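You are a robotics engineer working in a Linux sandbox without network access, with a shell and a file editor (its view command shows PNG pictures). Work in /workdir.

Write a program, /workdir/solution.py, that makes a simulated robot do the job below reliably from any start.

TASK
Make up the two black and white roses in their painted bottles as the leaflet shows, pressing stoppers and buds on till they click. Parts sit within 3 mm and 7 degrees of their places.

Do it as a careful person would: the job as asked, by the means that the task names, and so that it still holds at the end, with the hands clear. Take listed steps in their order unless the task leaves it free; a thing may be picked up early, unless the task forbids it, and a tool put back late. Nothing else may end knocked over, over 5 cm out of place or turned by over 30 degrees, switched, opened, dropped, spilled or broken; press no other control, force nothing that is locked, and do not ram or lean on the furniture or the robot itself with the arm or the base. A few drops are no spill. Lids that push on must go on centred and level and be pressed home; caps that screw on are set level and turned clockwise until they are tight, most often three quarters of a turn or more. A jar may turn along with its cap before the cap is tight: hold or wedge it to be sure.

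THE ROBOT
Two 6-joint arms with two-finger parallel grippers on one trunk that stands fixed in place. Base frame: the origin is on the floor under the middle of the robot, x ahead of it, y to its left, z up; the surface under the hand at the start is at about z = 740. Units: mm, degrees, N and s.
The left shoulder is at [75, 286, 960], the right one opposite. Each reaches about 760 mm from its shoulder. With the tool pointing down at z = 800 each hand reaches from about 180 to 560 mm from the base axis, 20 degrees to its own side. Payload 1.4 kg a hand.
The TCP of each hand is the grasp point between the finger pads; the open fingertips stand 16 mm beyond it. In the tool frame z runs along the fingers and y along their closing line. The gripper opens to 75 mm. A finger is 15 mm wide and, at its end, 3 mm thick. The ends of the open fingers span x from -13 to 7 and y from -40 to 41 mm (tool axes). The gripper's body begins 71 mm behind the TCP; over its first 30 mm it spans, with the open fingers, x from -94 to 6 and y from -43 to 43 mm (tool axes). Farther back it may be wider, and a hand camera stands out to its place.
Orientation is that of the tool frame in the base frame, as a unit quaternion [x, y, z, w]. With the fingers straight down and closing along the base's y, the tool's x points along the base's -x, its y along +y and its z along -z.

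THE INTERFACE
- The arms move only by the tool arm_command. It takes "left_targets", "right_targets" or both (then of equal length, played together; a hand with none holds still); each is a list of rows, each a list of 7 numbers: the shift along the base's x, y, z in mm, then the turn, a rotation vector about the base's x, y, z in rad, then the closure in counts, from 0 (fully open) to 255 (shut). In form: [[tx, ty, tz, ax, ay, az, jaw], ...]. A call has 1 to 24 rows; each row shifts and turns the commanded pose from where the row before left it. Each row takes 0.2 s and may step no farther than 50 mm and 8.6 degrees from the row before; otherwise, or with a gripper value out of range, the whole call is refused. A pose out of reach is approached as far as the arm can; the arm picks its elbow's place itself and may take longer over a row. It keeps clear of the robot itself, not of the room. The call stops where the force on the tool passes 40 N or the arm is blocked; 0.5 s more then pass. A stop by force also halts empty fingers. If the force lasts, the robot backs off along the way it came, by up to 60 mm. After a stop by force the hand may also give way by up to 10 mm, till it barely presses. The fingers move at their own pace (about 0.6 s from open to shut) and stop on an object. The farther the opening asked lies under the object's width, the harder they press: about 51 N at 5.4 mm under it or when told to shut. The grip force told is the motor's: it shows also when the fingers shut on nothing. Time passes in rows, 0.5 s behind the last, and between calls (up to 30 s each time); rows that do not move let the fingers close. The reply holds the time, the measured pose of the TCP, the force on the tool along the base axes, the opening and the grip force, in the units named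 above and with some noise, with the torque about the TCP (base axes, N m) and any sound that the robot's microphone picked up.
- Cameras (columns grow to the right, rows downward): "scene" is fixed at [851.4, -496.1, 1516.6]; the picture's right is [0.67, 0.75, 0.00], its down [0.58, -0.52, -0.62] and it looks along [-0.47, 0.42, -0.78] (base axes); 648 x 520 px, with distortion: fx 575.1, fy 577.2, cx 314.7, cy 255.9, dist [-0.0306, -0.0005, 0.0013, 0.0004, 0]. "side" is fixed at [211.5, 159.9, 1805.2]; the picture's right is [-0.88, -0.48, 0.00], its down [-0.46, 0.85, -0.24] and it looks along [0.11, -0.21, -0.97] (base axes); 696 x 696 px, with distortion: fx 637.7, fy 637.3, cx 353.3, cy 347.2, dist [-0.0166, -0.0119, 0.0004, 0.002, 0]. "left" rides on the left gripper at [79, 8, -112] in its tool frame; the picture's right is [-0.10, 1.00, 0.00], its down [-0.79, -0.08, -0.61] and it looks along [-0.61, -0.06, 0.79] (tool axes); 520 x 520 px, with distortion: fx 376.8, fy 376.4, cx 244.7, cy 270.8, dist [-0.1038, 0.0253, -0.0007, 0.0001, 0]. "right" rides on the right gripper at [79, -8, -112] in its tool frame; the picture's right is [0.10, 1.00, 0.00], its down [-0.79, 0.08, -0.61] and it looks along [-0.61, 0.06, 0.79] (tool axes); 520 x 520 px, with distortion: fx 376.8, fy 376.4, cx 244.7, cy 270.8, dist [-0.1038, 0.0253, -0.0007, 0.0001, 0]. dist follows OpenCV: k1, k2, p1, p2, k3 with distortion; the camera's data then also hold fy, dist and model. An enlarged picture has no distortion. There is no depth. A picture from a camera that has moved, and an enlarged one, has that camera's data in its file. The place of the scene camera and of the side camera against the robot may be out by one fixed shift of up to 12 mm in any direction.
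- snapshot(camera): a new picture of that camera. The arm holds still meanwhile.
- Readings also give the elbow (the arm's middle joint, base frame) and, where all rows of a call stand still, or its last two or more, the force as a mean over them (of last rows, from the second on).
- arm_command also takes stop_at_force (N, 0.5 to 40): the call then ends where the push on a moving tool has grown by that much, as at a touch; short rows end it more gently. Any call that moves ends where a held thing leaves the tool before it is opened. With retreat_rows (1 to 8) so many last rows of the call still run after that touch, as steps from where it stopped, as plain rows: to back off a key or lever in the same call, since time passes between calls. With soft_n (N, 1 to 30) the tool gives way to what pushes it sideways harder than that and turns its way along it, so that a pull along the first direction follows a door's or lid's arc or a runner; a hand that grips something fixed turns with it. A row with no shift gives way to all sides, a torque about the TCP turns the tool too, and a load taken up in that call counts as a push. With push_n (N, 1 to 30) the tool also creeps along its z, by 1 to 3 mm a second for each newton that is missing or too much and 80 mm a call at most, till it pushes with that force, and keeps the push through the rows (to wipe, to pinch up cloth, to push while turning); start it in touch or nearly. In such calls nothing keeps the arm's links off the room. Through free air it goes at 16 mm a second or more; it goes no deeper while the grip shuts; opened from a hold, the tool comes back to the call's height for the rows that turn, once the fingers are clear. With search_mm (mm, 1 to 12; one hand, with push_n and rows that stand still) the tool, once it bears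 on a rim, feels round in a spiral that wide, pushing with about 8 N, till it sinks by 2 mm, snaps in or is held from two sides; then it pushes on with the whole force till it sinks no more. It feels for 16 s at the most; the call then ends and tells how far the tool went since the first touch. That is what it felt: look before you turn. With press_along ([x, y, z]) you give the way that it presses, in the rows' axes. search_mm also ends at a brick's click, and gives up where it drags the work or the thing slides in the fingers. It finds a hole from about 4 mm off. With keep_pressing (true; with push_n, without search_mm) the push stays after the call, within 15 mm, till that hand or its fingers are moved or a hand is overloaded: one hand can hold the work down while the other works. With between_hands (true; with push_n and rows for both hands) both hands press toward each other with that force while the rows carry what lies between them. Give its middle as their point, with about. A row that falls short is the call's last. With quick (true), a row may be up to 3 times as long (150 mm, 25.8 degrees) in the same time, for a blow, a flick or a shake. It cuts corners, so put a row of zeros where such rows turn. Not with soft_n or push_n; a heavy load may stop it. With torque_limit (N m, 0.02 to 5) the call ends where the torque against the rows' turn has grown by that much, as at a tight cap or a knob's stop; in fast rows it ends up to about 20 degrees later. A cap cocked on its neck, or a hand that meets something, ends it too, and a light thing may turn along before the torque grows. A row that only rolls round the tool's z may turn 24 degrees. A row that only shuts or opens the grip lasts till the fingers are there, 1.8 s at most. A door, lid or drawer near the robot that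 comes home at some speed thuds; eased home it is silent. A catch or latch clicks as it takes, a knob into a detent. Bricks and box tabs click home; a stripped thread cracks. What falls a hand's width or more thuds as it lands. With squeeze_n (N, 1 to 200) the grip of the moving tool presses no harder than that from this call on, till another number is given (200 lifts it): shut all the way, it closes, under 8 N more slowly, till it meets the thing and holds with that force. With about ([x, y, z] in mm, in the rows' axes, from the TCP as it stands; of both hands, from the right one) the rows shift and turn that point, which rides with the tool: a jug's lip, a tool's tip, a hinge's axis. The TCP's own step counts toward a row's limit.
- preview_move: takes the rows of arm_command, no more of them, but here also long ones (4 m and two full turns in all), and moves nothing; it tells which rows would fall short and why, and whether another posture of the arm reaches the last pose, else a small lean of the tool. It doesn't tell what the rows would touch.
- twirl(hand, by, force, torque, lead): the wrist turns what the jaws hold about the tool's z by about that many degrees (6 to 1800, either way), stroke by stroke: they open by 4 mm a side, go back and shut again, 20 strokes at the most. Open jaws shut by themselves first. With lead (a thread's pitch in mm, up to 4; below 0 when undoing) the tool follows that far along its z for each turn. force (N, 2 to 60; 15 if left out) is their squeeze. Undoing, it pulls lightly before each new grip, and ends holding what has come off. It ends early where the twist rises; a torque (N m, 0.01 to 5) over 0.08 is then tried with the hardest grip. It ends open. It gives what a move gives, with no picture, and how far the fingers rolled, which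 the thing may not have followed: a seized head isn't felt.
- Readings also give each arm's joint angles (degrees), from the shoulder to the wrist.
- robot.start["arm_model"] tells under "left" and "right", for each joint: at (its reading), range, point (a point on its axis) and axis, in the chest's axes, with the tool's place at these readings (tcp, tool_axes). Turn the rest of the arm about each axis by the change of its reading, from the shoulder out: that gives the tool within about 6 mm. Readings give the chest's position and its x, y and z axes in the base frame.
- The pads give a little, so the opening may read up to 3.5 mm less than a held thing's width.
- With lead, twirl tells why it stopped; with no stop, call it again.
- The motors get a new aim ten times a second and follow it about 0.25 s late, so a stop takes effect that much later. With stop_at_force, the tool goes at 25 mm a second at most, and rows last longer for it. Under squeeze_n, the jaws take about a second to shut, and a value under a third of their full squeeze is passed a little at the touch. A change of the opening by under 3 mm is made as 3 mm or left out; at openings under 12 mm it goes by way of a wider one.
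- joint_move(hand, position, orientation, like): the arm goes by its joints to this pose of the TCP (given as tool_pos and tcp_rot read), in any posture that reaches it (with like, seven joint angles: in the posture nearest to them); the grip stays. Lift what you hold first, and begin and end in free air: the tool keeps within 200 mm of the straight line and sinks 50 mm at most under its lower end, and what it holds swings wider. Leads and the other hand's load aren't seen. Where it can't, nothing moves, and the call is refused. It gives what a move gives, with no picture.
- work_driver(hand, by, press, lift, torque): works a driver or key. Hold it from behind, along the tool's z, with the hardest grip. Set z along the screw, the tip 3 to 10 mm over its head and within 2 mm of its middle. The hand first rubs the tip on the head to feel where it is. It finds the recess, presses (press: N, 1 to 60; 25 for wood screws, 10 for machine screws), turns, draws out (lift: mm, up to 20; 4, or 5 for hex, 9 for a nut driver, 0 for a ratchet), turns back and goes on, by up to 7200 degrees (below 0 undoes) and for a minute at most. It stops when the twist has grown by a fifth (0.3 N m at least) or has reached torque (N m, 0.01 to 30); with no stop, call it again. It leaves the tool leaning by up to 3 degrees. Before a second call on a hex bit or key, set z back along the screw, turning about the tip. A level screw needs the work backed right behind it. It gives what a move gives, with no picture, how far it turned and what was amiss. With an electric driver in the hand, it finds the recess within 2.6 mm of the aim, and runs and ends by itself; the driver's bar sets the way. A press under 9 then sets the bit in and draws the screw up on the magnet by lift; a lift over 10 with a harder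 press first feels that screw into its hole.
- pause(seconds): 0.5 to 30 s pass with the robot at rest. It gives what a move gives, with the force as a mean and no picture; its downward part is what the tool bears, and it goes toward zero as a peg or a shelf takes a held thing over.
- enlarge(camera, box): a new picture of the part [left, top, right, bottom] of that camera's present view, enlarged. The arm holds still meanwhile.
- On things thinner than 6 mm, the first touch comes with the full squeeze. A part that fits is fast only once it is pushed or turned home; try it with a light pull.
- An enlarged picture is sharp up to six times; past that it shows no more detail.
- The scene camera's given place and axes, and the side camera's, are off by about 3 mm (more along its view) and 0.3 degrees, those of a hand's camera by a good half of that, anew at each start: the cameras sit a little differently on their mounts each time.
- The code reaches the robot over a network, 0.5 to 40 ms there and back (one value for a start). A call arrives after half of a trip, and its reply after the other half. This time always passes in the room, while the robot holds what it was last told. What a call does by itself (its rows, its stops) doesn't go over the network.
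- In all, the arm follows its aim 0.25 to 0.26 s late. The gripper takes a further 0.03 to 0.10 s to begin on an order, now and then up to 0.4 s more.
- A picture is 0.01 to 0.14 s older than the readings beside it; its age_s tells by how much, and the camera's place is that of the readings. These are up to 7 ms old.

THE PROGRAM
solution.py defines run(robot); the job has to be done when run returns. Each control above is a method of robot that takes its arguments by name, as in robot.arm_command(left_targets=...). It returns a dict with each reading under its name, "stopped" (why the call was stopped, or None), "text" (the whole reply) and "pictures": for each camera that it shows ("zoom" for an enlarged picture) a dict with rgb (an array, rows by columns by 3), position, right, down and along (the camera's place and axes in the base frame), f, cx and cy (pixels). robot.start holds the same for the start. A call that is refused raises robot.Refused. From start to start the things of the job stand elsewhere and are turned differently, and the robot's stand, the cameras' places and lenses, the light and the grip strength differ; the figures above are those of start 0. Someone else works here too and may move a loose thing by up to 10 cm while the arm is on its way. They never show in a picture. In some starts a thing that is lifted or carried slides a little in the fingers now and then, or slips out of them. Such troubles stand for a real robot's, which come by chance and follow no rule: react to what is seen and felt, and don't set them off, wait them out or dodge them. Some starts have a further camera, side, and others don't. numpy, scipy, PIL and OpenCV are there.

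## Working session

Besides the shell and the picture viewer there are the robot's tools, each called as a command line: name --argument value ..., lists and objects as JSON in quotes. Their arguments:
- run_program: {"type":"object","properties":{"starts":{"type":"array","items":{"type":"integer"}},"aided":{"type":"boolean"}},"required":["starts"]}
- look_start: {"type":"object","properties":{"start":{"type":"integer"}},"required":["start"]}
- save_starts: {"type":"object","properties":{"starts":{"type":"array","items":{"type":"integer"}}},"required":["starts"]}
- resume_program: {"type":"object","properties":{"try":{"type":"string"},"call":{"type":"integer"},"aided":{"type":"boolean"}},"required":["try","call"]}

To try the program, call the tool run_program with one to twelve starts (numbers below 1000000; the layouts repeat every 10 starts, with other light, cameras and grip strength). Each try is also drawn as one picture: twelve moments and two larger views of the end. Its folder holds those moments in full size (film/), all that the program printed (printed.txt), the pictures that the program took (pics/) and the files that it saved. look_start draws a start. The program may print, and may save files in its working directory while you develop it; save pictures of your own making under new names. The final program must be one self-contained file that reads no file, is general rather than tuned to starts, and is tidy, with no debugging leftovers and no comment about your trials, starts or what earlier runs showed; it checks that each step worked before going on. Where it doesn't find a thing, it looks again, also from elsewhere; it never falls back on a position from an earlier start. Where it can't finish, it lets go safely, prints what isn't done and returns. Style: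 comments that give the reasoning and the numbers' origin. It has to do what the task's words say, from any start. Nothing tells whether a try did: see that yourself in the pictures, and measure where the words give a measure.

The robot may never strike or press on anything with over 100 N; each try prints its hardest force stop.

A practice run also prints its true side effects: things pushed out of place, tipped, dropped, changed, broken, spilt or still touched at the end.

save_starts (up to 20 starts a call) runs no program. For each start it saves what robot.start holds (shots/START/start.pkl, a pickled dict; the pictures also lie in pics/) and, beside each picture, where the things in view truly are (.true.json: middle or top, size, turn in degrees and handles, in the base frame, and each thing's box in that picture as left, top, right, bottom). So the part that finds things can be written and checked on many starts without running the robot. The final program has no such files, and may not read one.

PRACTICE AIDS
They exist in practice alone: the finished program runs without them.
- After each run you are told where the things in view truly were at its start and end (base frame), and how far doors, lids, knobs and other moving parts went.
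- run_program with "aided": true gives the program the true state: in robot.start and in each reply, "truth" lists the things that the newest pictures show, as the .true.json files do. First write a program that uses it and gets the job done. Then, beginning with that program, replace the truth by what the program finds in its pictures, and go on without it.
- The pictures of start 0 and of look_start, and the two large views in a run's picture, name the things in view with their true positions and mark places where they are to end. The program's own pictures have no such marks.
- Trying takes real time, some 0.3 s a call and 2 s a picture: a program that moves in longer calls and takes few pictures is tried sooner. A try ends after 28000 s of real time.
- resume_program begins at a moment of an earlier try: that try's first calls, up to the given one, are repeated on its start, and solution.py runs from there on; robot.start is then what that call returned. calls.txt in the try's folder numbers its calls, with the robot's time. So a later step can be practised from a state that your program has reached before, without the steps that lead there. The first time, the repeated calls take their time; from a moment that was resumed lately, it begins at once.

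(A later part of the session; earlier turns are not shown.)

```bash
cd /workdir && cat src/g_fit.py src/h_kit.py
```

```text
# --------------------------------------------------------------------------------------
# Fitting a known shape to the edges in calibrated pictures.
# --------------------------------------------------------------------------------------

class Shape:
    """A triangle mesh. Each loft is an array (rings, points, 3) that closes on itself both ways.
    Loops are further edges, drawn on its faces."""

    def __init__(self, *lofts, loops=()):
        self.lines = np.concatenate([np.zeros((2, 0, 3))] + [[loop, np.roll(loop, 1, 0)] for loop in loops], 1)
        self.vertices = np.vstack([loft.reshape(-1, 3) for loft in lofts])
        faces, first = [], 0
        for loft in lofts:
            a = first + np.arange(loft[..., 0].size).reshape(loft.shape[:2])
            b, d = np.roll(a, -1, 1), np.roll(a, -1, 0)
            c = np.roll(b, -1, 0)
            faces += [np.stack(corners, -1).reshape(-1, 3) for corners in ((a, b, c), (a, c, d))]
            first += a.size
        self.faces = np.vstack(faces)
        self.triangles = self.vertices[self.faces]
        a, b, c = self.triangles.transpose(1, 0, 2)
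        normals = np.cross(b - a, c - a)
        self.areas, self.normals = norm(normals) / 2, unit(normals)
        self.offsets = (self.normals * a).sum(1)
        pairs = self.faces[:, [0, 1, 1, 2, 2, 0]].reshape(-1, 2)
        order = np.lexsort(np.sort(pairs, 1).T)
        ends, sides = pairs[order][::2], (order // 3).reshape(-1, 2)
        real = (self.areas[sides] > 0.02).any(1) & (norm(self.vertices[ends[:, 0]] - self.vertices[ends[:, 1]]) > 0.1)
        self.ends, self.sides = ends[real], sides[real]
        self.sharp = angle(*self.normals[self.sides.T]) > 50
        self.middle = (self.vertices.min(0) + self.vertices.max(0)) / 2
        self.radius = norm(self.vertices - self.middle).max()

    def hides(self, eye, points):
        """Which points lie behind a face, by more than the model's own roughness."""
        a, b, c = (self.triangles[(self.normals @ eye > self.offsets + 0.5) & (self.areas > 0.02)] - eye).transpose(1, 0, 2)
        duals = np.array([np.cross(b, c), np.cross(c, a), np.cross(a, b)]) / (a * np.cross(b, c)).sum(1)[:, None]
        rays = points - eye
        shares = (rays - 0.8 * unit(rays)).astype(np.float32) @ duals.transpose(0, 2, 1).astype(np.float32)
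        return ((shares.min(0) > 0) & (shares.sum(0) > 1)).any(1)


class Body:
    """A shape at a pose. tint is the colour of its surface, if it has only one."""

    def __init__(self, shape, T, tint=None):
        self.shape, self.T, self.tint = shape, T, tint

    @property
    def middle(self):
        return carry(self.T, self.shape.middle)

    def hides(self, eye, points):
        hidden = np.zeros(len(points), bool)
        rays = unit(points - eye)
        near = norm(np.cross(rays, self.middle - eye)) < self.shape.radius
        if near.any():
            hidden[near] = self.shape.hides(carry(inv(self.T), eye), carry(inv(self.T), points[near]))
        return hidden

    def outline(self, view, others=(), count=300):
        """Points spread over the edges that the view shows of it, and the edges' directions there.
        These run so that a face of the body is seen on their left."""
        shape = self.shape
        eye = carry(inv(self.T), view.eye)
        one, two = (shape.normals @ eye > shape.offsets)[shape.sides.T]
        ends = np.where(one[:, None], shape.ends, shape.ends[:, ::-1])[(one != two) | (one & shape.sharp)]
        start, end = np.concatenate([shape.vertices[ends.T], shape.lines], 1)
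        along = start + np.linspace(0, 1, 7)[:, None, None] * (end - start)
        in_view = view.inside(view.project(carry(self.T, along))[0]).any(0)
        lengths = norm(np.cross(end - start, unit(start - eye))) * (in_view + 1e-6)
        marks = (np.arange(count) + 0.5) / count * lengths.sum()
        edge = np.searchsorted(np.cumsum(lengths), marks)
        left = (np.cumsum(lengths)[edge] - marks) / lengths[edge]
        points = carry(self.T, end[edge] - left[:, None] * (end - start)[edge])
        ways = unit(end - start)[edge] @ self.T[:3, :3].T
        pixels, depth = view.project(points)
        keep = np.flatnonzero(view.inside(pixels, 4) & (depth > 20))
        for thing in (self, *others):
            keep = keep[~thing.hides(view.eye, points[keep])]
        for solid in view.screens:
            keep = keep[~solid.hides(view.eye, points[keep], 0.7)]
        return points[keep], ways[keep]


def nearby_edges(view, points, ways, reach, colour):
    """For each point: the way across its edge as the view sees it, the distances (mm) that way to
    the few best edges in the picture, their strengths (0 to 1), and the size of a pixel. An edge
    without the colour on the body's side is probably not the body's, and counts less."""
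    pixels, depth = view.project(points)
    across = unit(np.cross(ways, points - view.eye))
    normals = view.project(points + 0.1 * across)[0] - pixels
    tangents = unit(view.project(points + 0.1 * ways)[0] - pixels)
    normals -= (normals * tangents).sum(1)[:, None] * tangents
    pixel, normals = 0.1 / norm(normals), unit(normals)
    span = int(np.clip(reach / np.median(pixel), 5, 90))
    spots = pixels[:, None] + np.arange(-span, span + 1)[:, None] * normals[:, None]
    xx, xy, yy = np.moveaxis(sample(view.slopes, spots), -1, 0) * view.inside(spots)
    nx, ny = normals.T[..., None].astype(np.float32)
    power = np.maximum(nx * nx * xx + 2 * nx * ny * xy + ny * ny * yy, 0)
    before, here, after = (np.sqrt(power[:, cut]) for cut in (slice(-2), slice(1, -1), slice(2, None)))
    peak = (here > before) & (here >= after) & (here > 0.6) & (power > 0.8 * (xx + yy))[:, 1:-1]
    where = np.arange(1 - span, span) + (after - before) / np.maximum(4 * here - 2 * before - 2 * after, 1e-6)
    strength = np.where(peak, here ** 2 / (1 + here ** 2), 0)
    if colour:
        mask, aside = view.mask(colour, 35).astype(np.float32), ((1.7 + 0.3 / pixel)[:, None] * normals)[:, None]
        strength *= 0.25 + 0.75 * sample(mask, spots + aside)[:, 1:-1]
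    best = np.argsort(-strength * (1 - 0.3 * np.abs(np.linspace(-1, 1, 2 * span - 1))), 1)[:, :7]
    return (across, np.take_along_axis(where, best, 1).clip(-span, span) * pixel[:, None],
            np.take_along_axis(strength, best, 1), pixel)


def likely_shifts(across, where, strength, reach):
    """The three sideways shifts at which an outline meets most edges, and their odds. Where edges
    run side by side, small steps from the expected place would end on the wrong ones."""
    steps = np.linspace(-reach, reach, 25, dtype=np.float32)
    shifts = np.stack(grid(steps, steps), 1)
    off = where.astype(np.float32) - (shifts @ across.T.astype(np.float32))[..., None]
    near = np.maximum(1 - (off / max(0.7, reach / 7)) ** 2, 0)
    score = (strength.astype(np.float32) * near).max(2).mean(1) - 0.03 * (norm(shifts) / reach) ** 2
    score = score.reshape(25, 25).astype(np.float32)
    score = np.where(score == cv2.dilate(score, np.ones((3, 3))), score, -1).ravel()
    best = np.argsort(-score)[:3]
    odds = np.exp(8 * score[best].astype(float))
    return shifts[best], odds / odds.sum()


def fit(bodies, views, spreads, others=(), reach=4.0, starts=20, rounds=3):
    """Move the bodies till their edges lie on those in the views.

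    spreads: for each body, how far off it may be (6 x 6 covariance of a nudge about its middle).
    Each view may also be off sideways by its own doubt; the bodies share that, so they are found
    more exactly against each other than against the room. Leaves on each body its support (the
    share of its outline that met an edge, less the share that would by chance), and for each view
    that share (supports) and how much of the outline was in it (seen). Returns how far the bodies
    appear shifted in each view.
    """
    rng = np.random.default_rng(0)
    pairs = list(itertools.product(range(len(bodies)), range(len(views))))
    # The unknowns: a nudge for each body, a slip for each view, and a depth for each pair of them.
    slips = 6 * len(bodies)
    depths = slips + 2 * len(views)
    spread = block_diag(*spreads, *[view.doubt ** 2 * np.eye(2) for view in views], np.eye(len(pairs)))
    moved = np.zeros(len(spread))
    for body in bodies:
        body.support, body.supports, body.seen = 0.0, np.zeros(len(views)), np.zeros(len(views))
    for count in range(rounds):
        rows, guesses = [], []
        for n, (b, v) in enumerate(pairs):
            body, view = bodies[b], views[v]
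            points, ways = body.outline(view, [*others, *(other for other in bodies if other is not body)])
            if len(points) < 8:
                continue
            # Apparent size says little of distance: 0.1 mm in the model is 3% of the stem's radius.
            sight = points.mean(0) - view.eye
            girth = np.sqrt(max(np.linalg.eigvalsh(np.cov(np.cross(points, unit(sight)).T))[1], 9))
            spread[depths + n, depths + n] = 1 + (0.12 * norm(sight) / girth) ** 2
            axes, own = np.c_[view.T[:3, :2], unit(sight)], [slips + 2 * v, slips + 2 * v + 1, depths + n]
            across, where, strength, pixel = nearby_edges(view, points + axes @ moved[own], ways, reach, body.tint)
            note("slip", body, view, axes @ moved[own])
            A = np.zeros((len(points), len(spread)))
            A[:, 6 * b:6 * b + 6] = np.c_[across, np.radians(np.cross(points - body.middle, across))]
            A[:, own] = across @ axes
            fine = np.hypot(0.55 * pixel, 0.1 + 0.002 * body.shape.radius)
            rows.append((A, where, strength, fine, np.full(len(A), n), np.maximum(reach, 5 * pixel)))
            shifts, odds = likely_shifts(across[::2] @ axes[:, :2], where[::2], strength[::2], reach)
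            guesses.append(shifts[np.r_[0, rng.choice(3, 60, p=odds)]] @ (across @ axes[:, :2]).T)
        if not rows:
            break
        A, where, strength, fine, pair, span = map(np.concatenate, zip(*rows))
        firm, squares = np.linalg.inv(spread), (A[:, :, None] * A[:, None]).reshape(len(A), -1)
        # Several starts, each narrowing from its own width: the present poses, poses scattered as
        # far as the search reaches, and those that give the likely shifts in all views.
        x = rng.multivariate_normal(0 * moved, spread, starts if count == 0 else 4)
        x *= np.minimum(1, 0.5 * reach / np.maximum((x @ A.T).std(1), 1e-6))[:, None]
        x[:2] = 0
        wide = np.r_[0.05, 0.5, rng.uniform(0.1, 0.4, len(x) - 2)] * reach
        guesses = np.hstack(guesses)
        guesses = guesses[np.sort(np.unique(guesses @ rng.normal(size=len(A)), return_index=True)[1])[:starts]]
        x = np.vstack([x, np.linalg.solve(A.T @ A + firm, (guesses @ A - moved @ firm).T).T])
        wide = np.r_[wide, np.full(len(guesses), 0.1 * reach)][:, None]
        for step in range(14):
            width = np.maximum(fine, wide * 0.75 ** step * (step < 12))
            off = where - (x @ A.T)[..., None]
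            like = strength * np.exp(-0.5 * (off / width[..., None]) ** 2)
            total = like.sum(2)
            # Neighbouring points err alike, so some eight of them count as one measurement.
            weight = 1 / (0.15 + total) / width ** 2 / 8
            H = ((weight * total) @ squares).reshape(len(x), len(moved), -1) + firm
            pull = (weight * (like * off).sum(2)) @ A - (x + moved) @ firm
            x += np.linalg.solve(H, pull[..., None])[..., 0]
        best = np.argmax(np.log1p(total / 0.3).sum(1) / 8 - 0.5 * (((x + moved) @ firm) * (x + moved)).sum(1))
        moved += x[best]
        met = (strength * (np.abs(off[best]) < 2 * fine[:, None])).max(1) - np.minimum(strength.sum(1) * fine / span, 0.5)
        met, seen = (np.bincount(pair, weights, len(pairs)).reshape(len(bodies), -1) for weights in (met, None))
        for b, body in enumerate(bodies):
            step = x[best, 6 * b:6 * b + 6]
            body.T = nudged(body.T, np.r_[step[:3] + (np.eye(3) - turn(step[3:])) @ (body.middle - body.T[:3, 3]), step[3:]])
            body.support, body.supports = met[b].sum() / max(seen[b].sum(), 40), met[b] / np.maximum(seen[b], 20)
            body.seen = seen[b] / 300
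        reach = max(0.6 * reach, 2.0)
    return [view.T[:3, :2] @ slip for view, slip in zip(views, moved[slips:depths].reshape(-1, 2))]


def loose(shift, tilt, spin=None, T=np.eye(4)):
    """A covariance of so many mm (one number, or one for each axis of T) and degrees."""
    sizes = np.r_[np.ones(3) * shift, np.ones(2) * tilt, tilt if spin is None else spin]
    axes = block_diag(T[:3, :3], T[:3, :3])
    return axes @ np.diag(sizes ** 2.0) @ axes.T


# --------------------------------------------------------------------------------------
# The kit. Sizes were measured by fitting these shapes to close-ups. Every part has its own
# z along the way it stands in the finished rose, and z = 0 at its foot.
# --------------------------------------------------------------------------------------

def lathe(profile, count=20):
    return np.array([ring(max(r, 0.01), z, count) for r, z in profile])


def tube(radius, height):
    return lathe([(BORE, 0), (radius, 0), (radius, height), (BORE, height)])


def slab(outline, low, high):
    outline = np.array(outline, float)
    middle = outline.mean(0)
    return np.array([np.c_[middle + (outline - middle) * scale, np.full(len(outline), z)]
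                     for scale, z in ((1e-3, low), (1, low), (1, high), (1e-3, high))])


def block(length, width, low, high, x=0.0):
    return slab(np.array([(1, 1), (-1, 1), (-1, -1), (1, -1)]) * [length / 2, width / 2] + [x, 0], low, high)


def cup_shape(petals, radius, height):
    """A bowl with a scalloped rim, each petal starting inside the last one, round a hub."""
    across = np.tile(np.arange(-4, 4) / 4, petals)
    around = np.linspace(0, 2 * np.pi, 8 * petals, endpoint=False) - np.pi / petals
    levels = np.array([0, 0.08, 0.22, 0.45, 0.72, 1])[:, None]
    rise = levels * (1 - 0.13 * across ** 2 * levels)
    r = 6.6 + (radius - 6.6) * np.interp(rise, levels[:, 0], [0, 0.34, 0.57, 0.76, 0.9, 1])
    r += 0.6 * np.where(across == -1, 0, across) * rise
    outer, inner = (np.stack([(r - wall) * np.cos(around), (r - wall) * np.sin(around),
                              height * rise + wall * (1 - levels)], -1) for wall in (0, 1.2))
    return Shape(tube(6.6, 6), np.concatenate([outer, inner[::-1]]))


def leaf_blades():
    along = 39.2 * np.array([0, 0.1, 0.25, 0.4, 0.55, 0.7, 0.85, 1])
    half = np.array([1.6, 6.5, 9.5, 10.4, 9.8, 8, 5.1, 0.8])
    blade = slab(np.r_[np.c_[along, -half], np.c_[along, half][::-1]], -0.6, 0.6)
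    blade = carry(pose(about(Y, -37.4), [6.2, 0, 4.6]), blade)
    return [blade, blade * [-1, -1, 1]]


class Hold:
    """A way to hold a part: the fingers close across its axis, on the hull with that number.

    width: its size between the fingers.  heights: where along the axis they may take it, and
    bite: how far they should reach past that place.  pitches: least, best and greatest lean of the
    tool against the axis, negative toward the camera's side.  sides: the first direction from
    which it grips well and the step to the next (degrees).  cost: how much it is second best.
    """

    def __init__(self, width, heights, pitches, bite=5, sides=(0, 6), hull=0, cost=0):
        self.width, self.heights, self.pitches = width, heights, pitches
        self.bite, self.sides, self.hull, self.cost = bite, sides, hull, cost

    def grasps(self, rng, count, anyhow):
        """Random poses of the tool in the part's frame, and a cost for each. To be moved only, it may be
        taken anyhow: at any pitch, and so much askew that it turns a little as the fingers shut."""
        least, best, greatest = self.pitches
        pitch = rng.uniform(*((-180, 180) if anyhow else (least, greatest)), count)
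        skew = rng.normal(size=(count, 3)) * 7 * anyhow * rng.integers(2, size=(count, 1))
        short = self.bite * rng.uniform(-1, 1, count).clip(0)
        R = turn(skew) @ about(Z, self.sides[0] + self.sides[1] * rng.integers(360, size=count)) @ about(Y, pitch) @ FLIP
        places = np.outer(rng.uniform(*self.heights, count), Z) - (TIP - self.bite + short)[:, None] * R[..., 2]
        return pose(R, places), self.cost + 12 * short / self.bite + (norm(skew) if anyhow else 0.4 * np.abs(pitch - best))


class Kind:
    """What all parts of one sort have in common.

    hulls: convex solids round it.  period: after how many degrees it looks the same.
    squeeze: the grip (N) that it is held with.  rise: how much it adds to the stack on the stem.
    ledges: at what depths it can catch on its way in, and how far off centre it may be there.
    """

    def __init__(self, name, shape, hulls, holds, period=0, squeeze=12, rise=0, ledges=((0, 1.6),)):
        self.name, self.shape, self.hulls, self.holds = name, shape, hulls, holds
        self.period, self.squeeze, self.rise, self.ledges = period, squeeze, rise, ledges
        self.length = shape.vertices[:, 2].max()
        self.end_over_end = pose(about(X, 180), self.length * Z)
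        wrap = ConvexHull(shape.vertices)
        self.rim = shape.vertices[wrap.vertices]
        # It can rest on each facet of its wrapping that has its centre of gravity over it.
        centre = np.average(shape.triangles.mean(1), 0, shape.areas)
        downs, offsets = wrap.equations[:, :3], wrap.equations[:, 3]
        feet = centre - (downs @ centre + offsets)[:, None] * downs
        self.rests = downs[((feet @ downs.T + offsets).max(1) < 0.02) & (downs[:, 2] < 0.5)]
        # A few dozen points, well spread over its skin, stand for it when it is carried.
        start, end = shape.vertices[shape.ends.T]
        points = np.vstack([start + share * (end - start) for share in (0, 0.3, 0.7)])
        self.skin = points[:1]
        while len(self.skin) < 36:
            self.skin = np.vstack([self.skin, points[norm(points[:, None] - self.skin).min(1).argmax()]])

    def apart(self, R, other):
        """By how many degrees orientations differ, as far as that shows in the outline."""
        tilt = angle(R[..., 2], other[:, 2])
        return np.maximum(tilt, 90 - np.abs(angle(R[..., 0], other[:, 0]) - 90)) if self.period == 180 else tilt


def bottle(shoulder, top, heights):
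    wall = [(21.3, 0), (22.8, 2), *shoulder, (11.5, top - 6), (12.3, top - 5), (12.3, top)]
    shape = Shape(lathe([(0, 0), *wall, (9.05, top), (9.05, top - 25), (0, top - 25)], 24))
    hulls = [turned([(22.8, 0), *shoulder[:-1]]), turned([(11.5, top - 22), (11.5, top)])]
    return Kind("bottle", shape, hulls, [Hold(45.4, heights, (-80, -25, 35), 12)], squeeze=40,
                ledges=((0, 1.8), (5, 0.4)))


def cup(name, petals, radius, height):
    hull = turned([(6.6, 0), (0.7 * radius, 0.25 * height), (radius, 0.8 * height), (radius, height)])
    hold = Hold(2 * radius - 1, (height - 4.5, height - 3), (-65, -20, 35), sides=(0, 18 if petals % 2 else 6))
    return Kind(name, cup_shape(petals, radius, height), [hull], [hold], 360 // petals, squeeze=7, rise=6)


BORE, CORK, CAP_TOP, ROD_TOP, BUD_BORE = 3.55, 14.0, 26.0, 115.2, 10.0
BASE_HEIGHT, SOCKET_DEPTH, SLOT_DEPTH = 28.0, 16.0, 15.0
SOCKETS, SLOT = [(8, 52), (8, -52)], (-33, 0)

BASE = Kind("base", Shape(block(90, 190, 0, BASE_HEIGHT),
                          loops=[block(4.6, 51, 0, BASE_HEIGHT, SLOT[0])[2],
                                 *(ring(23.2, BASE_HEIGHT, 24, middle) for middle in SOCKETS)]),
            [box((-45, 45), (-95, 95), (0, BASE_HEIGHT))], [], 180)
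PLATE = Kind("name plate", Shape(block(3.8, 50, 0, 40)), [box((-2, 2), (-25, 25), (0, 40))],
             [Hold(50, (29, 32), (-60, -25, 20), 6, (0, 180)), Hold(3.8, (32, 34), (-45, -25, 20), 9, (90, 180), cost=15)],
             180, squeeze=20, ledges=((0, 0.4),))
TALL_BOTTLE = bottle([(22.8, 65), (20.8, 73), (16.7, 81), (12.7, 89), (11.5, 97)], 114.8, (42, 58))
SHORT_BOTTLE = bottle([(22.8, 48.4), (22.5, 56.4), (18.5, 64.4), (13.2, 72.4), (11.55, 80.4)], 94.8, (36, 48))
STEM = Kind("stopper stem", Shape(lathe([(0, 0), (6.45, 0), (7.95, 2.7), (7.95, CORK), (12.3, CORK), (12.3, CAP_TOP - 0.8),
                                         (11.5, CAP_TOP), (2.95, CAP_TOP), (2.95, ROD_TOP - 1.8), (1.9, ROD_TOP), (0, ROD_TOP)])),
            [turned([(12.3, CORK), (12.3, CAP_TOP)]), turned([(3, CAP_TOP), (3, ROD_TOP)], count=6)],
            [Hold(5.9, (38, 46), (-45, -20, -8), hull=1), Hold(24.6, (21, 22), (-60, -45, 30), 4, cost=25)], squeeze=30)
SPRIG = Kind("leaf sprig", Shape(tube(6.6, 20), *leaf_blades()),
             [turned([(6.6, 0), (6.6, 20)], count=8), *(Solid(blade.reshape(-1, 3)) for blade in leaf_blades())],
             [Hold(13.2, (14.5, 16.5), (-55, -28, 20)), Hold(13.2, (17, 21), (-55, -28, 20), cost=25)], 180, rise=20)
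SLEEVE = Kind("sleeve", Shape(tube(6.25, 28)), [turned([(6.25, 0), (6.25, 28)], count=8)],
              [Hold(12.5, (17, 21), (-65, -25, 35)), Hold(12.5, (6, 17), (-65, -25, 35), cost=25)], rise=28)
CALYX = Kind("calyx", Shape(lathe([(BORE, 0), (6.57, 0), (7.9, 2.8), (11.6, 8), (11.6, 10), (BORE, 10)], 10)),
             [turned([(6.6, 0), (11.6, 8), (11.6, 10)], count=10)],
             [Hold(22.1, (8.5, 9.5), (-65, -15, 35), 4, (0, 36))], 36, rise=10)
LARGE_CUP, MEDIUM_CUP, SMALL_CUP = cup("large cup", 5, 28.25, 27), cup("medium cup", 5, 21.85, 27), cup("small cup", 4, 15.4, 24.6)
BUD = Kind("bud", Shape(lathe([(3.5, BUD_BORE), (3.5, 0.9), (4.4, 0), (6.2, 0), (8.4, 7.6), (8.55, 26), (6.6, 30.8), (5, 30.8),
                               (5, 31.8), (0, 31.8), (0, BUD_BORE)])),
           [turned([(6.2, 0), (8.5, 7.6), (8.5, 26), (6, 31.8)], count=8)],
           [Hold(17, (23, 27), (-70, -25, 35), 4), Hold(17, (9, 23), (-70, -25, 35), cost=25)], squeeze=15)
PRESSED = (STEM, BUD)


class Part(Body):
    """One thing of the job. T is None till it has been found."""

    def __init__(self, kind, colour, T=None):
        super().__init__(kind.shape, T, None if kind in (BASE, STEM, TALL_BOTTLE, SHORT_BOTTLE) else colour)
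        self.kind, self.colour = kind, colour
        self.grip = None            # its pose in the tool's frame while it is held
        self.host, self.seat = None, None       # what it goes on, and its pose there
        self.done = self.pressing = False
        self.last_seen = np.array([425, 0, 760])

    def __str__(self):
        return self.colour + " " + self.kind.name

    def solids(self):
        return [hull.at(self.T) for hull in self.kind.hulls]
```

```bash
cd /workdir && cat src/i_survey.py src/j_bench.py src/k_find.py
```

```text
# --------------------------------------------------------------------------------------
# The survey: pictures of the whole bench from both hands, for calibrating and for finding.
# --------------------------------------------------------------------------------------

REGION = np.array([[235, -480], [770, 480]])        # where things of the job can lie
# Till it has been looked at, the bench counts as solid up to the top of the tallest part, and
# the leaflet as standing at its nearest.
UNSEEN = [box((200, 1200), (-900, 900), (0, 875)),
          Solid([(x, y, z) for x, z in ((620, 740), (770, 1010), (1100, 1010), (1100, 740)) for y in (-350, 350)])]


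def survey_postures(arm, space, count, focus, rng):
    """Postures that between them show all of the arm's half of the bench from several sides,
    and the surroundings of the focus best."""
    targets = rng.uniform([280, -40, 760], [700, 420, 760], (12000, 3)) * [1, arm.side, 1]
    q, cameras = arm.vantages(targets, (240, 380), rng)
    keep = np.flatnonzero(cameras[:, 2, 3] > 960)
    keep = keep[space.gaps(q[keep]) > 20]
    q, cameras = q[keep], cameras[keep]
    x, y = grid(np.arange(*REGION[:, 0], 40), np.arange(-60, REGION[1, 1], 40))
    cells = np.c_[x, y * arm.side, np.full(len(x), 760)]
    seen = carry(inv(cameras), cells)
    across, down = np.moveaxis(seen[..., :2] / np.maximum(seen[..., 2:], 1), -1, 0)
    clear = (down > -0.66) & (np.abs(across) < 0.6) & ((down < -0.12) | (np.abs(across) < 0.22) & (down < 0.3))
    sights = unit(cameras[:, None, :3, 3] - cells)
    worth = clear * (sights[..., 2] > 0.5) * np.minimum(330 / norm(seen), 1) ** 2
    worth *= np.where(norm((cells - focus)[:, :2]) < 110, 3, 1)
    chosen, novelty = [], np.ones(len(q))
    for _ in range(count):
        best = np.argmax(worth.sum(1) * novelty)
        chosen.append(q[best])
        worth *= np.where(clear[best], 0.7 * np.minimum(0.2 + angle(sights, sights[best]) / 40, 1), 1)
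        novelty = np.minimum(novelty, norm(q - q[best]) / 70)
    tour = [arm.q]
    while chosen:
        tour.append(chosen.pop(int(np.abs(np.array(chosen) - tour[-1]).max(1).argmin())))
    return tour[1:]


def survey(arms, solids, count, focus, rng):
    views = []
    for arm, other in (arms, arms[::-1]):
        other.go(Space(other, solids, arm).path(PARKED, rng), 0)
        space = Space(arm, solids, other)
        for q in survey_postures(arm, space, count, focus, rng):
            arm.go(space.path(q, rng))
            views.append(arm.look())
    return views


# --------------------------------------------------------------------------------------
# The bench: the furniture and the parts.
# --------------------------------------------------------------------------------------

TABLE_TOP, BOARD_TOP = 740.0, 749.0
TABLE = box((200, 1300), (-900, 900), (600, TABLE_TOP))
# What has not been looked at counts as solid. On their way the arms also keep above the height of
# the small parts, since these may have been moved.
BEYOND = [box((200, 1300), (490, 900), (0, 875)), box((200, 1300), (-900, -490), (0, 875)), box((790, 1300), (-900, 900), (0, 1010))]
LOW_GROUND = box((200, 1300), (-900, 900), (600, BOARD_TOP + 28))
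# The board and what is fixed on it, as measured in pictures from where the marble base first stands.
BOARD = box((-143, 150), (-360, 360), (-30, 0))
PEGS = [(x, side * y) for side in (1, -1) for x, y in ((5, 160), (-86, 160), (5, 240), (-86, 240), (96, 320), (5, 320), (-86, 320))]
HOLDERS = {(PLATE, "black"): (120, 0, 3), (STEM, "black"): (100, 240, 3), (STEM, "white"): (100, -240, 3)}
BLOCKS = [box((108, 132), (-35, 35), (0, 17.7)), *(box((83, 117), (y - 17, y + 17), (0, 14.4)) for y in (240, -240))]
FITTINGS = [BOARD, *BLOCKS, *(turned([(4, 0), (4, 12)], peg, 6) for peg in PEGS)]


class Bench:
    def __init__(self):
        self.base = Part(BASE, "white")
        self.board = None           # the frame of the FITTINGS
        self.leaflet, self.clutter = UNSEEN[1], []
        self.parts = []             # in the leaflet's order
        self.add(PLATE, "black", self.base, pose(p=[*SLOT, BASE_HEIGHT - SLOT_DEPTH]))
        bottles = [self.add(kind, colour, self.base, pose(p=[*socket, BASE_HEIGHT - SOCKET_DEPTH]))
                   for kind, colour, socket in zip((TALL_BOTTLE, SHORT_BOTTLE), ("pink", "blue"), SOCKETS)]
        stems = [self.add(STEM, colour, host, pose(p=(host.kind.length - CORK) * Z))
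                 for colour, host in zip(("black", "white"), bottles)]
        height = CAP_TOP
        for kind, *colours in ((SPRIG, "green", "green"), (SLEEVE, "green", "green"), (CALYX, "green", "green"),
                               (LARGE_CUP, "white", "black"), (MEDIUM_CUP, "black", "white"),
                               (SMALL_CUP, "white", "black"), (BUD, "black", "white")):
            for colour, stem in zip(colours, stems):
                self.add(kind, colour, stem, pose(about(Z, 90), (ROD_TOP - BUD_BORE if kind is BUD else height) * Z))
            height += kind.rise

    def add(self, kind, colour, host, seat):
        part = Part(kind, colour)
        part.host, part.seat = host, seat
        self.parts.append(part)
        return part

    def standing(self, without=()):
        """All parts whose place is known and that no hand holds."""
        return [part for part in [self.base, *self.parts] if part.T is not None and part.grip is None and part not in without]

    def screens(self, without=()):
        """What may hide a part from a camera."""
        return self.standing(without) + [block.at(self.board) for block in BLOCKS]

    def solids(self, without=()):
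        return [TABLE, *BEYOND, self.leaflet, *self.clutter, *(solid.at(self.board) for solid in FITTINGS),
                *(solid for part in self.standing(without) for solid in part.solids())]

    def place_of(self, part):
        """The pose that a part is to have: along its host's axis, and turned as the base is."""
        host = part.host.T
        return pose(swing(self.base.T[:3, 2], host[:3, 2]) @ self.base.T[:3, :3], host[:3, 3]) @ part.seat

    def when_due(self, part):
        """The bench as it will stand when a part's turn has come, and that part on it."""
        later, number = Bench(), self.parts.index(part)
        later.base.T, later.board, later.leaflet, later.clutter = self.base.T, self.board, self.leaflet, self.clutter
        for n, (own, twin) in enumerate(zip(self.parts, later.parts)):
            twin.T = later.place_of(twin) if n < number and not own.done else own.T
        return later, later.parts[number]

    def is_due(self, part):
        return all(other.done for other in self.parts[:self.parts.index(part)])

    def travel(self, part):
        """How far it goes from the mouth of its hole, or the tip of the stem, to its place."""
        return part.host.kind.length - part.seat[2, 3]


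# --------------------------------------------------------------------------------------
# Finding things. Every view votes with its colours on what fills each small cell of space;
# the outlines of a blob of cells tell which part it may be and how it lies; edges decide.
# --------------------------------------------------------------------------------------

CELL = 4.0
COLOURS = ("black", "white", "green", "pink", "blue", "yellow")
FOUND = 0.33        # the support that tells a part from chance edges, which reach about 0.2
LEAFLET_SLOPE, LEAFLET_WIDTH, LEAFLET_TOP = 60, 420, 1010


def views_of(views, point, radius, count):
    """The nearest views that have a ball round the point free of the robot, from differing sides."""
    ball = point + radius * np.vstack([np.eye(3), -np.eye(3)])
    shown = {}
    for view in views:
        pixels, depth = view.project(ball)
        shown[view] = (view.inside(pixels) & (depth > 50) & (sample(view.clear, pixels) > 0)).mean()
    costs = {view: norm(view.eye - point) / share ** 2 for view, share in shown.items() if share > 0.6}
    chosen = []
    while costs and len(chosen) < count:
        chosen.append(min(costs, key=costs.get))
        costs = {view: cost * (1 + np.exp(-angle(view.eye - point, chosen[-1].eye - point) / 15))
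                 for view, cost in costs.items() if view is not chosen[-1]}
    return chosen


def find_base(base, views):
    """Lay its outline over what looks white at the height of its top, then fit it either way round."""
    points = np.stack(grid(np.arange(230, 640, 12), np.arange(-300, 300, 12), [BASE_TOP]), 1)
    white = seen = 0
    for view in views:
        pixels, depth = view.project(points)
        shown = view.inside(pixels) & (depth > 50) & (sample(view.clear, pixels) > 0)
        white, seen = white + shown * sample(view.mask("white").astype(np.uint8), pixels).astype(int), seen + shown
    points = points[white > 0.55 * seen + 1]
    x, y, yaw = grid(np.arange(280, 590, 6), np.arange(-200, 200, 6), np.arange(-40, 41, 8))
    poses = pose(about(Z, yaw), np.c_[x, y, np.full(len(x), BOARD_TOP)])
    counts = (np.abs(carry(inv(poses), points)[..., :2]) < [45, 95]).all(2).sum(1)
    best = counts >= counts.max() - 1
    middle = np.array([x[best].mean(), y[best].mean(), BOARD_TOP])
    tries = [Body(BASE.shape, pose(about(Z, yaw[best].mean() + half), middle)) for half in (0, 180)]
    for body in tries:
        fit([body], views_of(views, body.middle, 45, 7), [loose([10, 10, 1], 0.2, 4)], reach=14, starts=60, rounds=5)
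    body = max(tries, key=lambda body: body.support)
    note("base", at=body.T[:3, 3], support=[body.support for body in tries])
    if body.support < FOUND:
        raise Trouble("the marble base is not in sight")
    base.T = body.T


def find_leaflet(points):
    """A wedge that holds the leaflet's stand, from the features printed on it."""
    points = points[(points[:, 0] > 560) & (np.abs(points[:, 1]) < 450) & (points[:, 2] > TABLE_TOP + 3)]
    on, normal = flat_patch(points, LEAFLET_SLOPE, 1.5, 8) if len(points) > 12 else (None, None)
    if normal is None:
        return UNSEEN[1]
    middle, along = points[on].mean(0), unit(np.cross(Z, normal))
    up = np.cross(normal, along)
    low, high = np.sort((points[on] - middle) @ along)[[0, -1]]
    ends = min(low - 8, high + 8 - LEAFLET_WIDTH), max(high + 8, low - 8 + LEAFLET_WIDTH)
    foot, top = ((z - middle[2]) / up[2] * up for z in (TABLE_TOP, LEAFLET_TOP))
    note("leaflet", n=on.sum(), foot=middle + foot, span=[low, high], normal=normal * 100)
    return Solid([middle + end * along + corner for end in ends for corner in (foot, top, top - (top - foot)[2] * Z)])


def blobs(views, known):
    """The colour and the cells of each lump on the bench. known: colours and solids of things
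    that are accounted for; where a view shows their colour in their place, it casts no vote."""
    axes = [np.arange(*ends, CELL) for ends in (*REGION.T, (TABLE_TOP + 4, TABLE_TOP + 54))]
    cells = np.stack(grid(*axes), 1).astype(np.float32)
    kinds = len(COLOURS)
    votes = np.zeros((len(cells), 2 * kinds + 2), np.uint8)      # for each colour, void for each, other, unseen
    for view in views:
        code = np.full(view.clear.shape, 2 * kinds, np.uint8)
        for n, colour in enumerate(COLOURS):
            explained = view.cover([solid for own, solid in known if own == colour])
            code[view.mask(colour)] = n + kinds * cv2.dilate(explained, np.ones((5, 5), np.uint8))[view.mask(colour)]
        code[view.clear == 0] = 2 * kinds + 1
        pixels, depth = view.project(cells)
        shown = np.flatnonzero(view.inside(pixels) & (depth > 50) & (depth < 750))
        column, row = pixels[shown].round().astype(int).T
        votes[shown, code[row, column]] += 1
    total, out = votes[:, :-1].sum(1), []
    for n, colour in enumerate(COLOURS):
        filled = np.flatnonzero((votes[:, n] >= 3) & (votes[:, n] > 0.62 * (total - votes[:, n + kinds])))
        filled = filled[clearance([solid for _, solid in known], cells[filled, None], 0.0, 5.0) > 2]
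        block = np.zeros([len(axis) for axis in axes], bool)
        block.flat[filled] = True
        labels = ndimage.label(block, np.ones((3, 3, 3)))[0].ravel()[filled]
        out += [(colour, cells[filled[labels == k]].astype(float)) for k in np.flatnonzero(np.bincount(labels) >= 6)]
    return out


def touching_planes(views, colour, cells, reach):
    """Planes through the cameras that touch the blob's outline in their pictures, as outward
    normals and offsets from the origin."""
    middle, planes = cells.mean(0), []
    ways = ring(1, 0, 12)[:, :2]
    for view in views_of(views, middle, 12, 8):
        pixels, depth = view.project(cells)
        core = np.zeros(view.clear.shape, np.uint8)
        cv2.fillConvexPoly(core, cv2.convexHull(pixels.round().astype(np.int32)), 1)
        near = cv2.distanceTransform(1 - core, cv2.DIST_L2, 3) < reach * view.f / depth.mean()
        mask = (view.mask(colour, reach > 20) & near).astype(np.uint8) * view.clear
        mask = cv2.morphologyEx(mask, cv2.MORPH_OPEN, np.ones((3, 3)))
        labels = cv2.connectedComponents(mask)[1]
        shown = np.argwhere(np.isin(labels, labels[(core & mask) > 0]))[:, ::-1]
        if len(shown) < 12:
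            continue
        tips = shown[(shown @ ways.T).argmax(0)]
        normals = unit(np.cross(view.rays(tips + ways @ [[0, 1], [-1, 0]] + 0.5 * ways), view.rays(tips + 0.5 * ways)))
        # Where the robot or the picture's border cuts the outline off, it is not the thing's own.
        whole = view.inside(tips + 2 * ways) & (sample(view.clear, tips + 2 * ways) > 0)
        planes.append(np.c_[normals, normals @ view.eye][whole])
    return np.vstack(planes + [np.zeros((0, 4))])


def poses_between(kind, planes, middle, rng, count=4):
    """A few differing poses in which a part touches the planes best, each with its misfit.
    Poses in which it can rest are favoured, and the first is always upright."""
    normals, offsets = planes[:, :3], planes[:, 3] - planes[:, :3] @ middle
    rim = kind.rim - kind.shape.middle

    def misfits(R):
        gaps = offsets - ((normals @ R).astype(np.float32) @ rim.T.astype(np.float32)).max(2)
        shift = np.zeros((len(R), 3))
        for width in (20, 5, 2.5, 1.5):
            weight = 1 / (1 + ((gaps - shift @ normals.T) / width) ** 2)
            H = (weight @ (normals[:, :, None] * normals[:, None]).reshape(-1, 9)).reshape(-1, 3, 3) + 1e-3 * np.eye(3)
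            shift = np.linalg.solve(H, ((weight * gaps) @ normals)[..., None])[..., 0]
        favour = 0.25 * (R[:, 2, 2] > 0.98) + 0.12 * ((R[:, 2] @ kind.rests.T).min(1) < -0.98)
        return np.log1p(((gaps - shift @ normals.T) / 1.5) ** 2).mean(1) - favour, shift

    upright = about(Z, np.arange(0, 360, 6))
    R = np.concatenate([upright, Rotation.random(700, random_state=0).as_matrix()])
    costs, out = misfits(R)[0], []
    for _ in range(count):
        best = R[costs[:None if out else len(upright)].argmin()]
        costs[kind.apart(R, best) < 35] = np.inf
        for width in (10, 4):
            tries = turn(rng.normal(size=(60, 3)) * width * (np.arange(60) > 0)[:, None]) @ best
            cost, shift = misfits(tries)
            best = tries[cost.argmin()]
        out.append((cost.min(), pose(best, middle + shift[cost.argmin()] - best @ kind.shape.middle)))
    return out


def fit_part(part, views, others, shift=2.0, tilt=6.0):
    """Fit one part from about its pose. Petals and facets are tried at several turns."""
    period = part.kind.period if part.kind.period < 180 else 0
    tries = [Body(part.shape, part.T @ pose(about(Z, spin)), part.tint) for spin in np.arange(0, period or 1, 20)]
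    for body in tries:
        fit([body], views, [loose(shift, tilt, 10, body.T)], others, reach=2 * shift + 1, starts=12)
    best = max(tries, key=lambda body: body.support)
    part.T, part.support, part.supports, part.seen = best.T, best.support, best.supports, best.seen


def explain(bench, views, colour, cells, kinds, reach, rng):
    """Parts of the given kinds that the blob might be, each fitted to the edges."""
    if not kinds or np.ptp(cells, axis=0).max() > 170:
        return []
    # The cells end below a bottle's neck.
    planes = touching_planes(views, colour, cells, 85 if colour in ("pink", "blue") else reach)
    if len(planes) < 18:
        return []
    options = sorted(((cost, kind, T) for kind in kinds for cost, T in poses_between(kind, planes, cells.mean(0), rng)),
                     key=lambda option: option[0])
    guesses = [Part(kind, colour, T) for cost, kind, T in options[:5] if cost < min(options[0][0] + 0.35, 1.5 + reach / 35)]
    for guess in guesses:
        fit_part(guess, views_of(views, guess.middle, 0.7 * guess.shape.radius, 6), bench.screens())
    note("lump", colour=colour, at=cells.mean(0), cells=len(cells), best=str([(o[1].name, round(float(o[0]), 2)) for o in options[:2]]), fits=str([(g.kind.name, round(float(g.support), 2)) for g in guesses]))
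    return guesses


def find_parts(bench, views, wanted):
    """Look for the wanted parts in the views; those not found are left without a pose."""
    rng = np.random.default_rng(0)
    for part in wanted:
        # Most are where they were last seen, or in their holders.
        holder = HOLDERS.get((part.kind, part.colour))
        if part.T is None and holder:
            part.T = bench.board @ pose(p=holder)
        if part.T is not None:
            fit_part(part, views_of(views, part.middle, min(20, 0.7 * part.shape.radius), 6), bench.screens([part]), 1.5, 1.5)
            note("as before", part, support=part.support)
            part.T = part.T if part.support > FOUND * (1 if holder else 1.2) else None
    known = [("white", bench.leaflet)] + [(part.colour, solid) for part in bench.standing() for solid in part.solids()]
    lumps = blobs(views, known)
    # Thin leaves fill no cells, so for what is still missing the outline is followed farther out.
    for reach in (14, 40):
        guesses = []
        for lump in lumps:
            kinds = {part.kind for part in wanted if part.T is None and part.colour == lump[0]}
            guesses += [(guess, lump) for guess in explain(bench, views, *lump, kinds, reach, rng)]
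        for guess, lump in sorted(guesses, key=lambda entry: -entry[0].support):
            free = [part for part in wanted if part.T is None and (part.kind, part.colour) == (guess.kind, guess.colour)]
            if free and guess.support > FOUND and any(lump is other for other in lumps):
                free[0].T, free[0].support = guess.T, guess.support
                lumps = [other for other in lumps if other is not lump and norm(other[1].mean(0) - guess.middle) > 0.7 * guess.shape.radius]
    # Of two like parts, the one that lies farther left goes on the left rose.
    for one, two in itertools.combinations([part for part in wanted if part.T is not None], 2):
        if str(one) == str(two) and one.middle[1] < two.middle[1]:
            one.T, two.T = two.T, one.T
    # Whatever else is big enough to be real is kept clear of. Blobs come out too large and too
    # tall, and those along the near border are the floor beyond the table's edge.
    boxes = [box(*np.percentile(cells, [3, 97], 0).T.clip(None, 780) + [0, 0.1]) for _, cells in lumps if len(cells) > 400]
    middles = np.array([part.middle for part in bench.standing()])
    bench.clutter = [solid for solid in boxes if solid.distance(middles).min() > 25 and solid.low[0] > REGION[0, 0]]
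```

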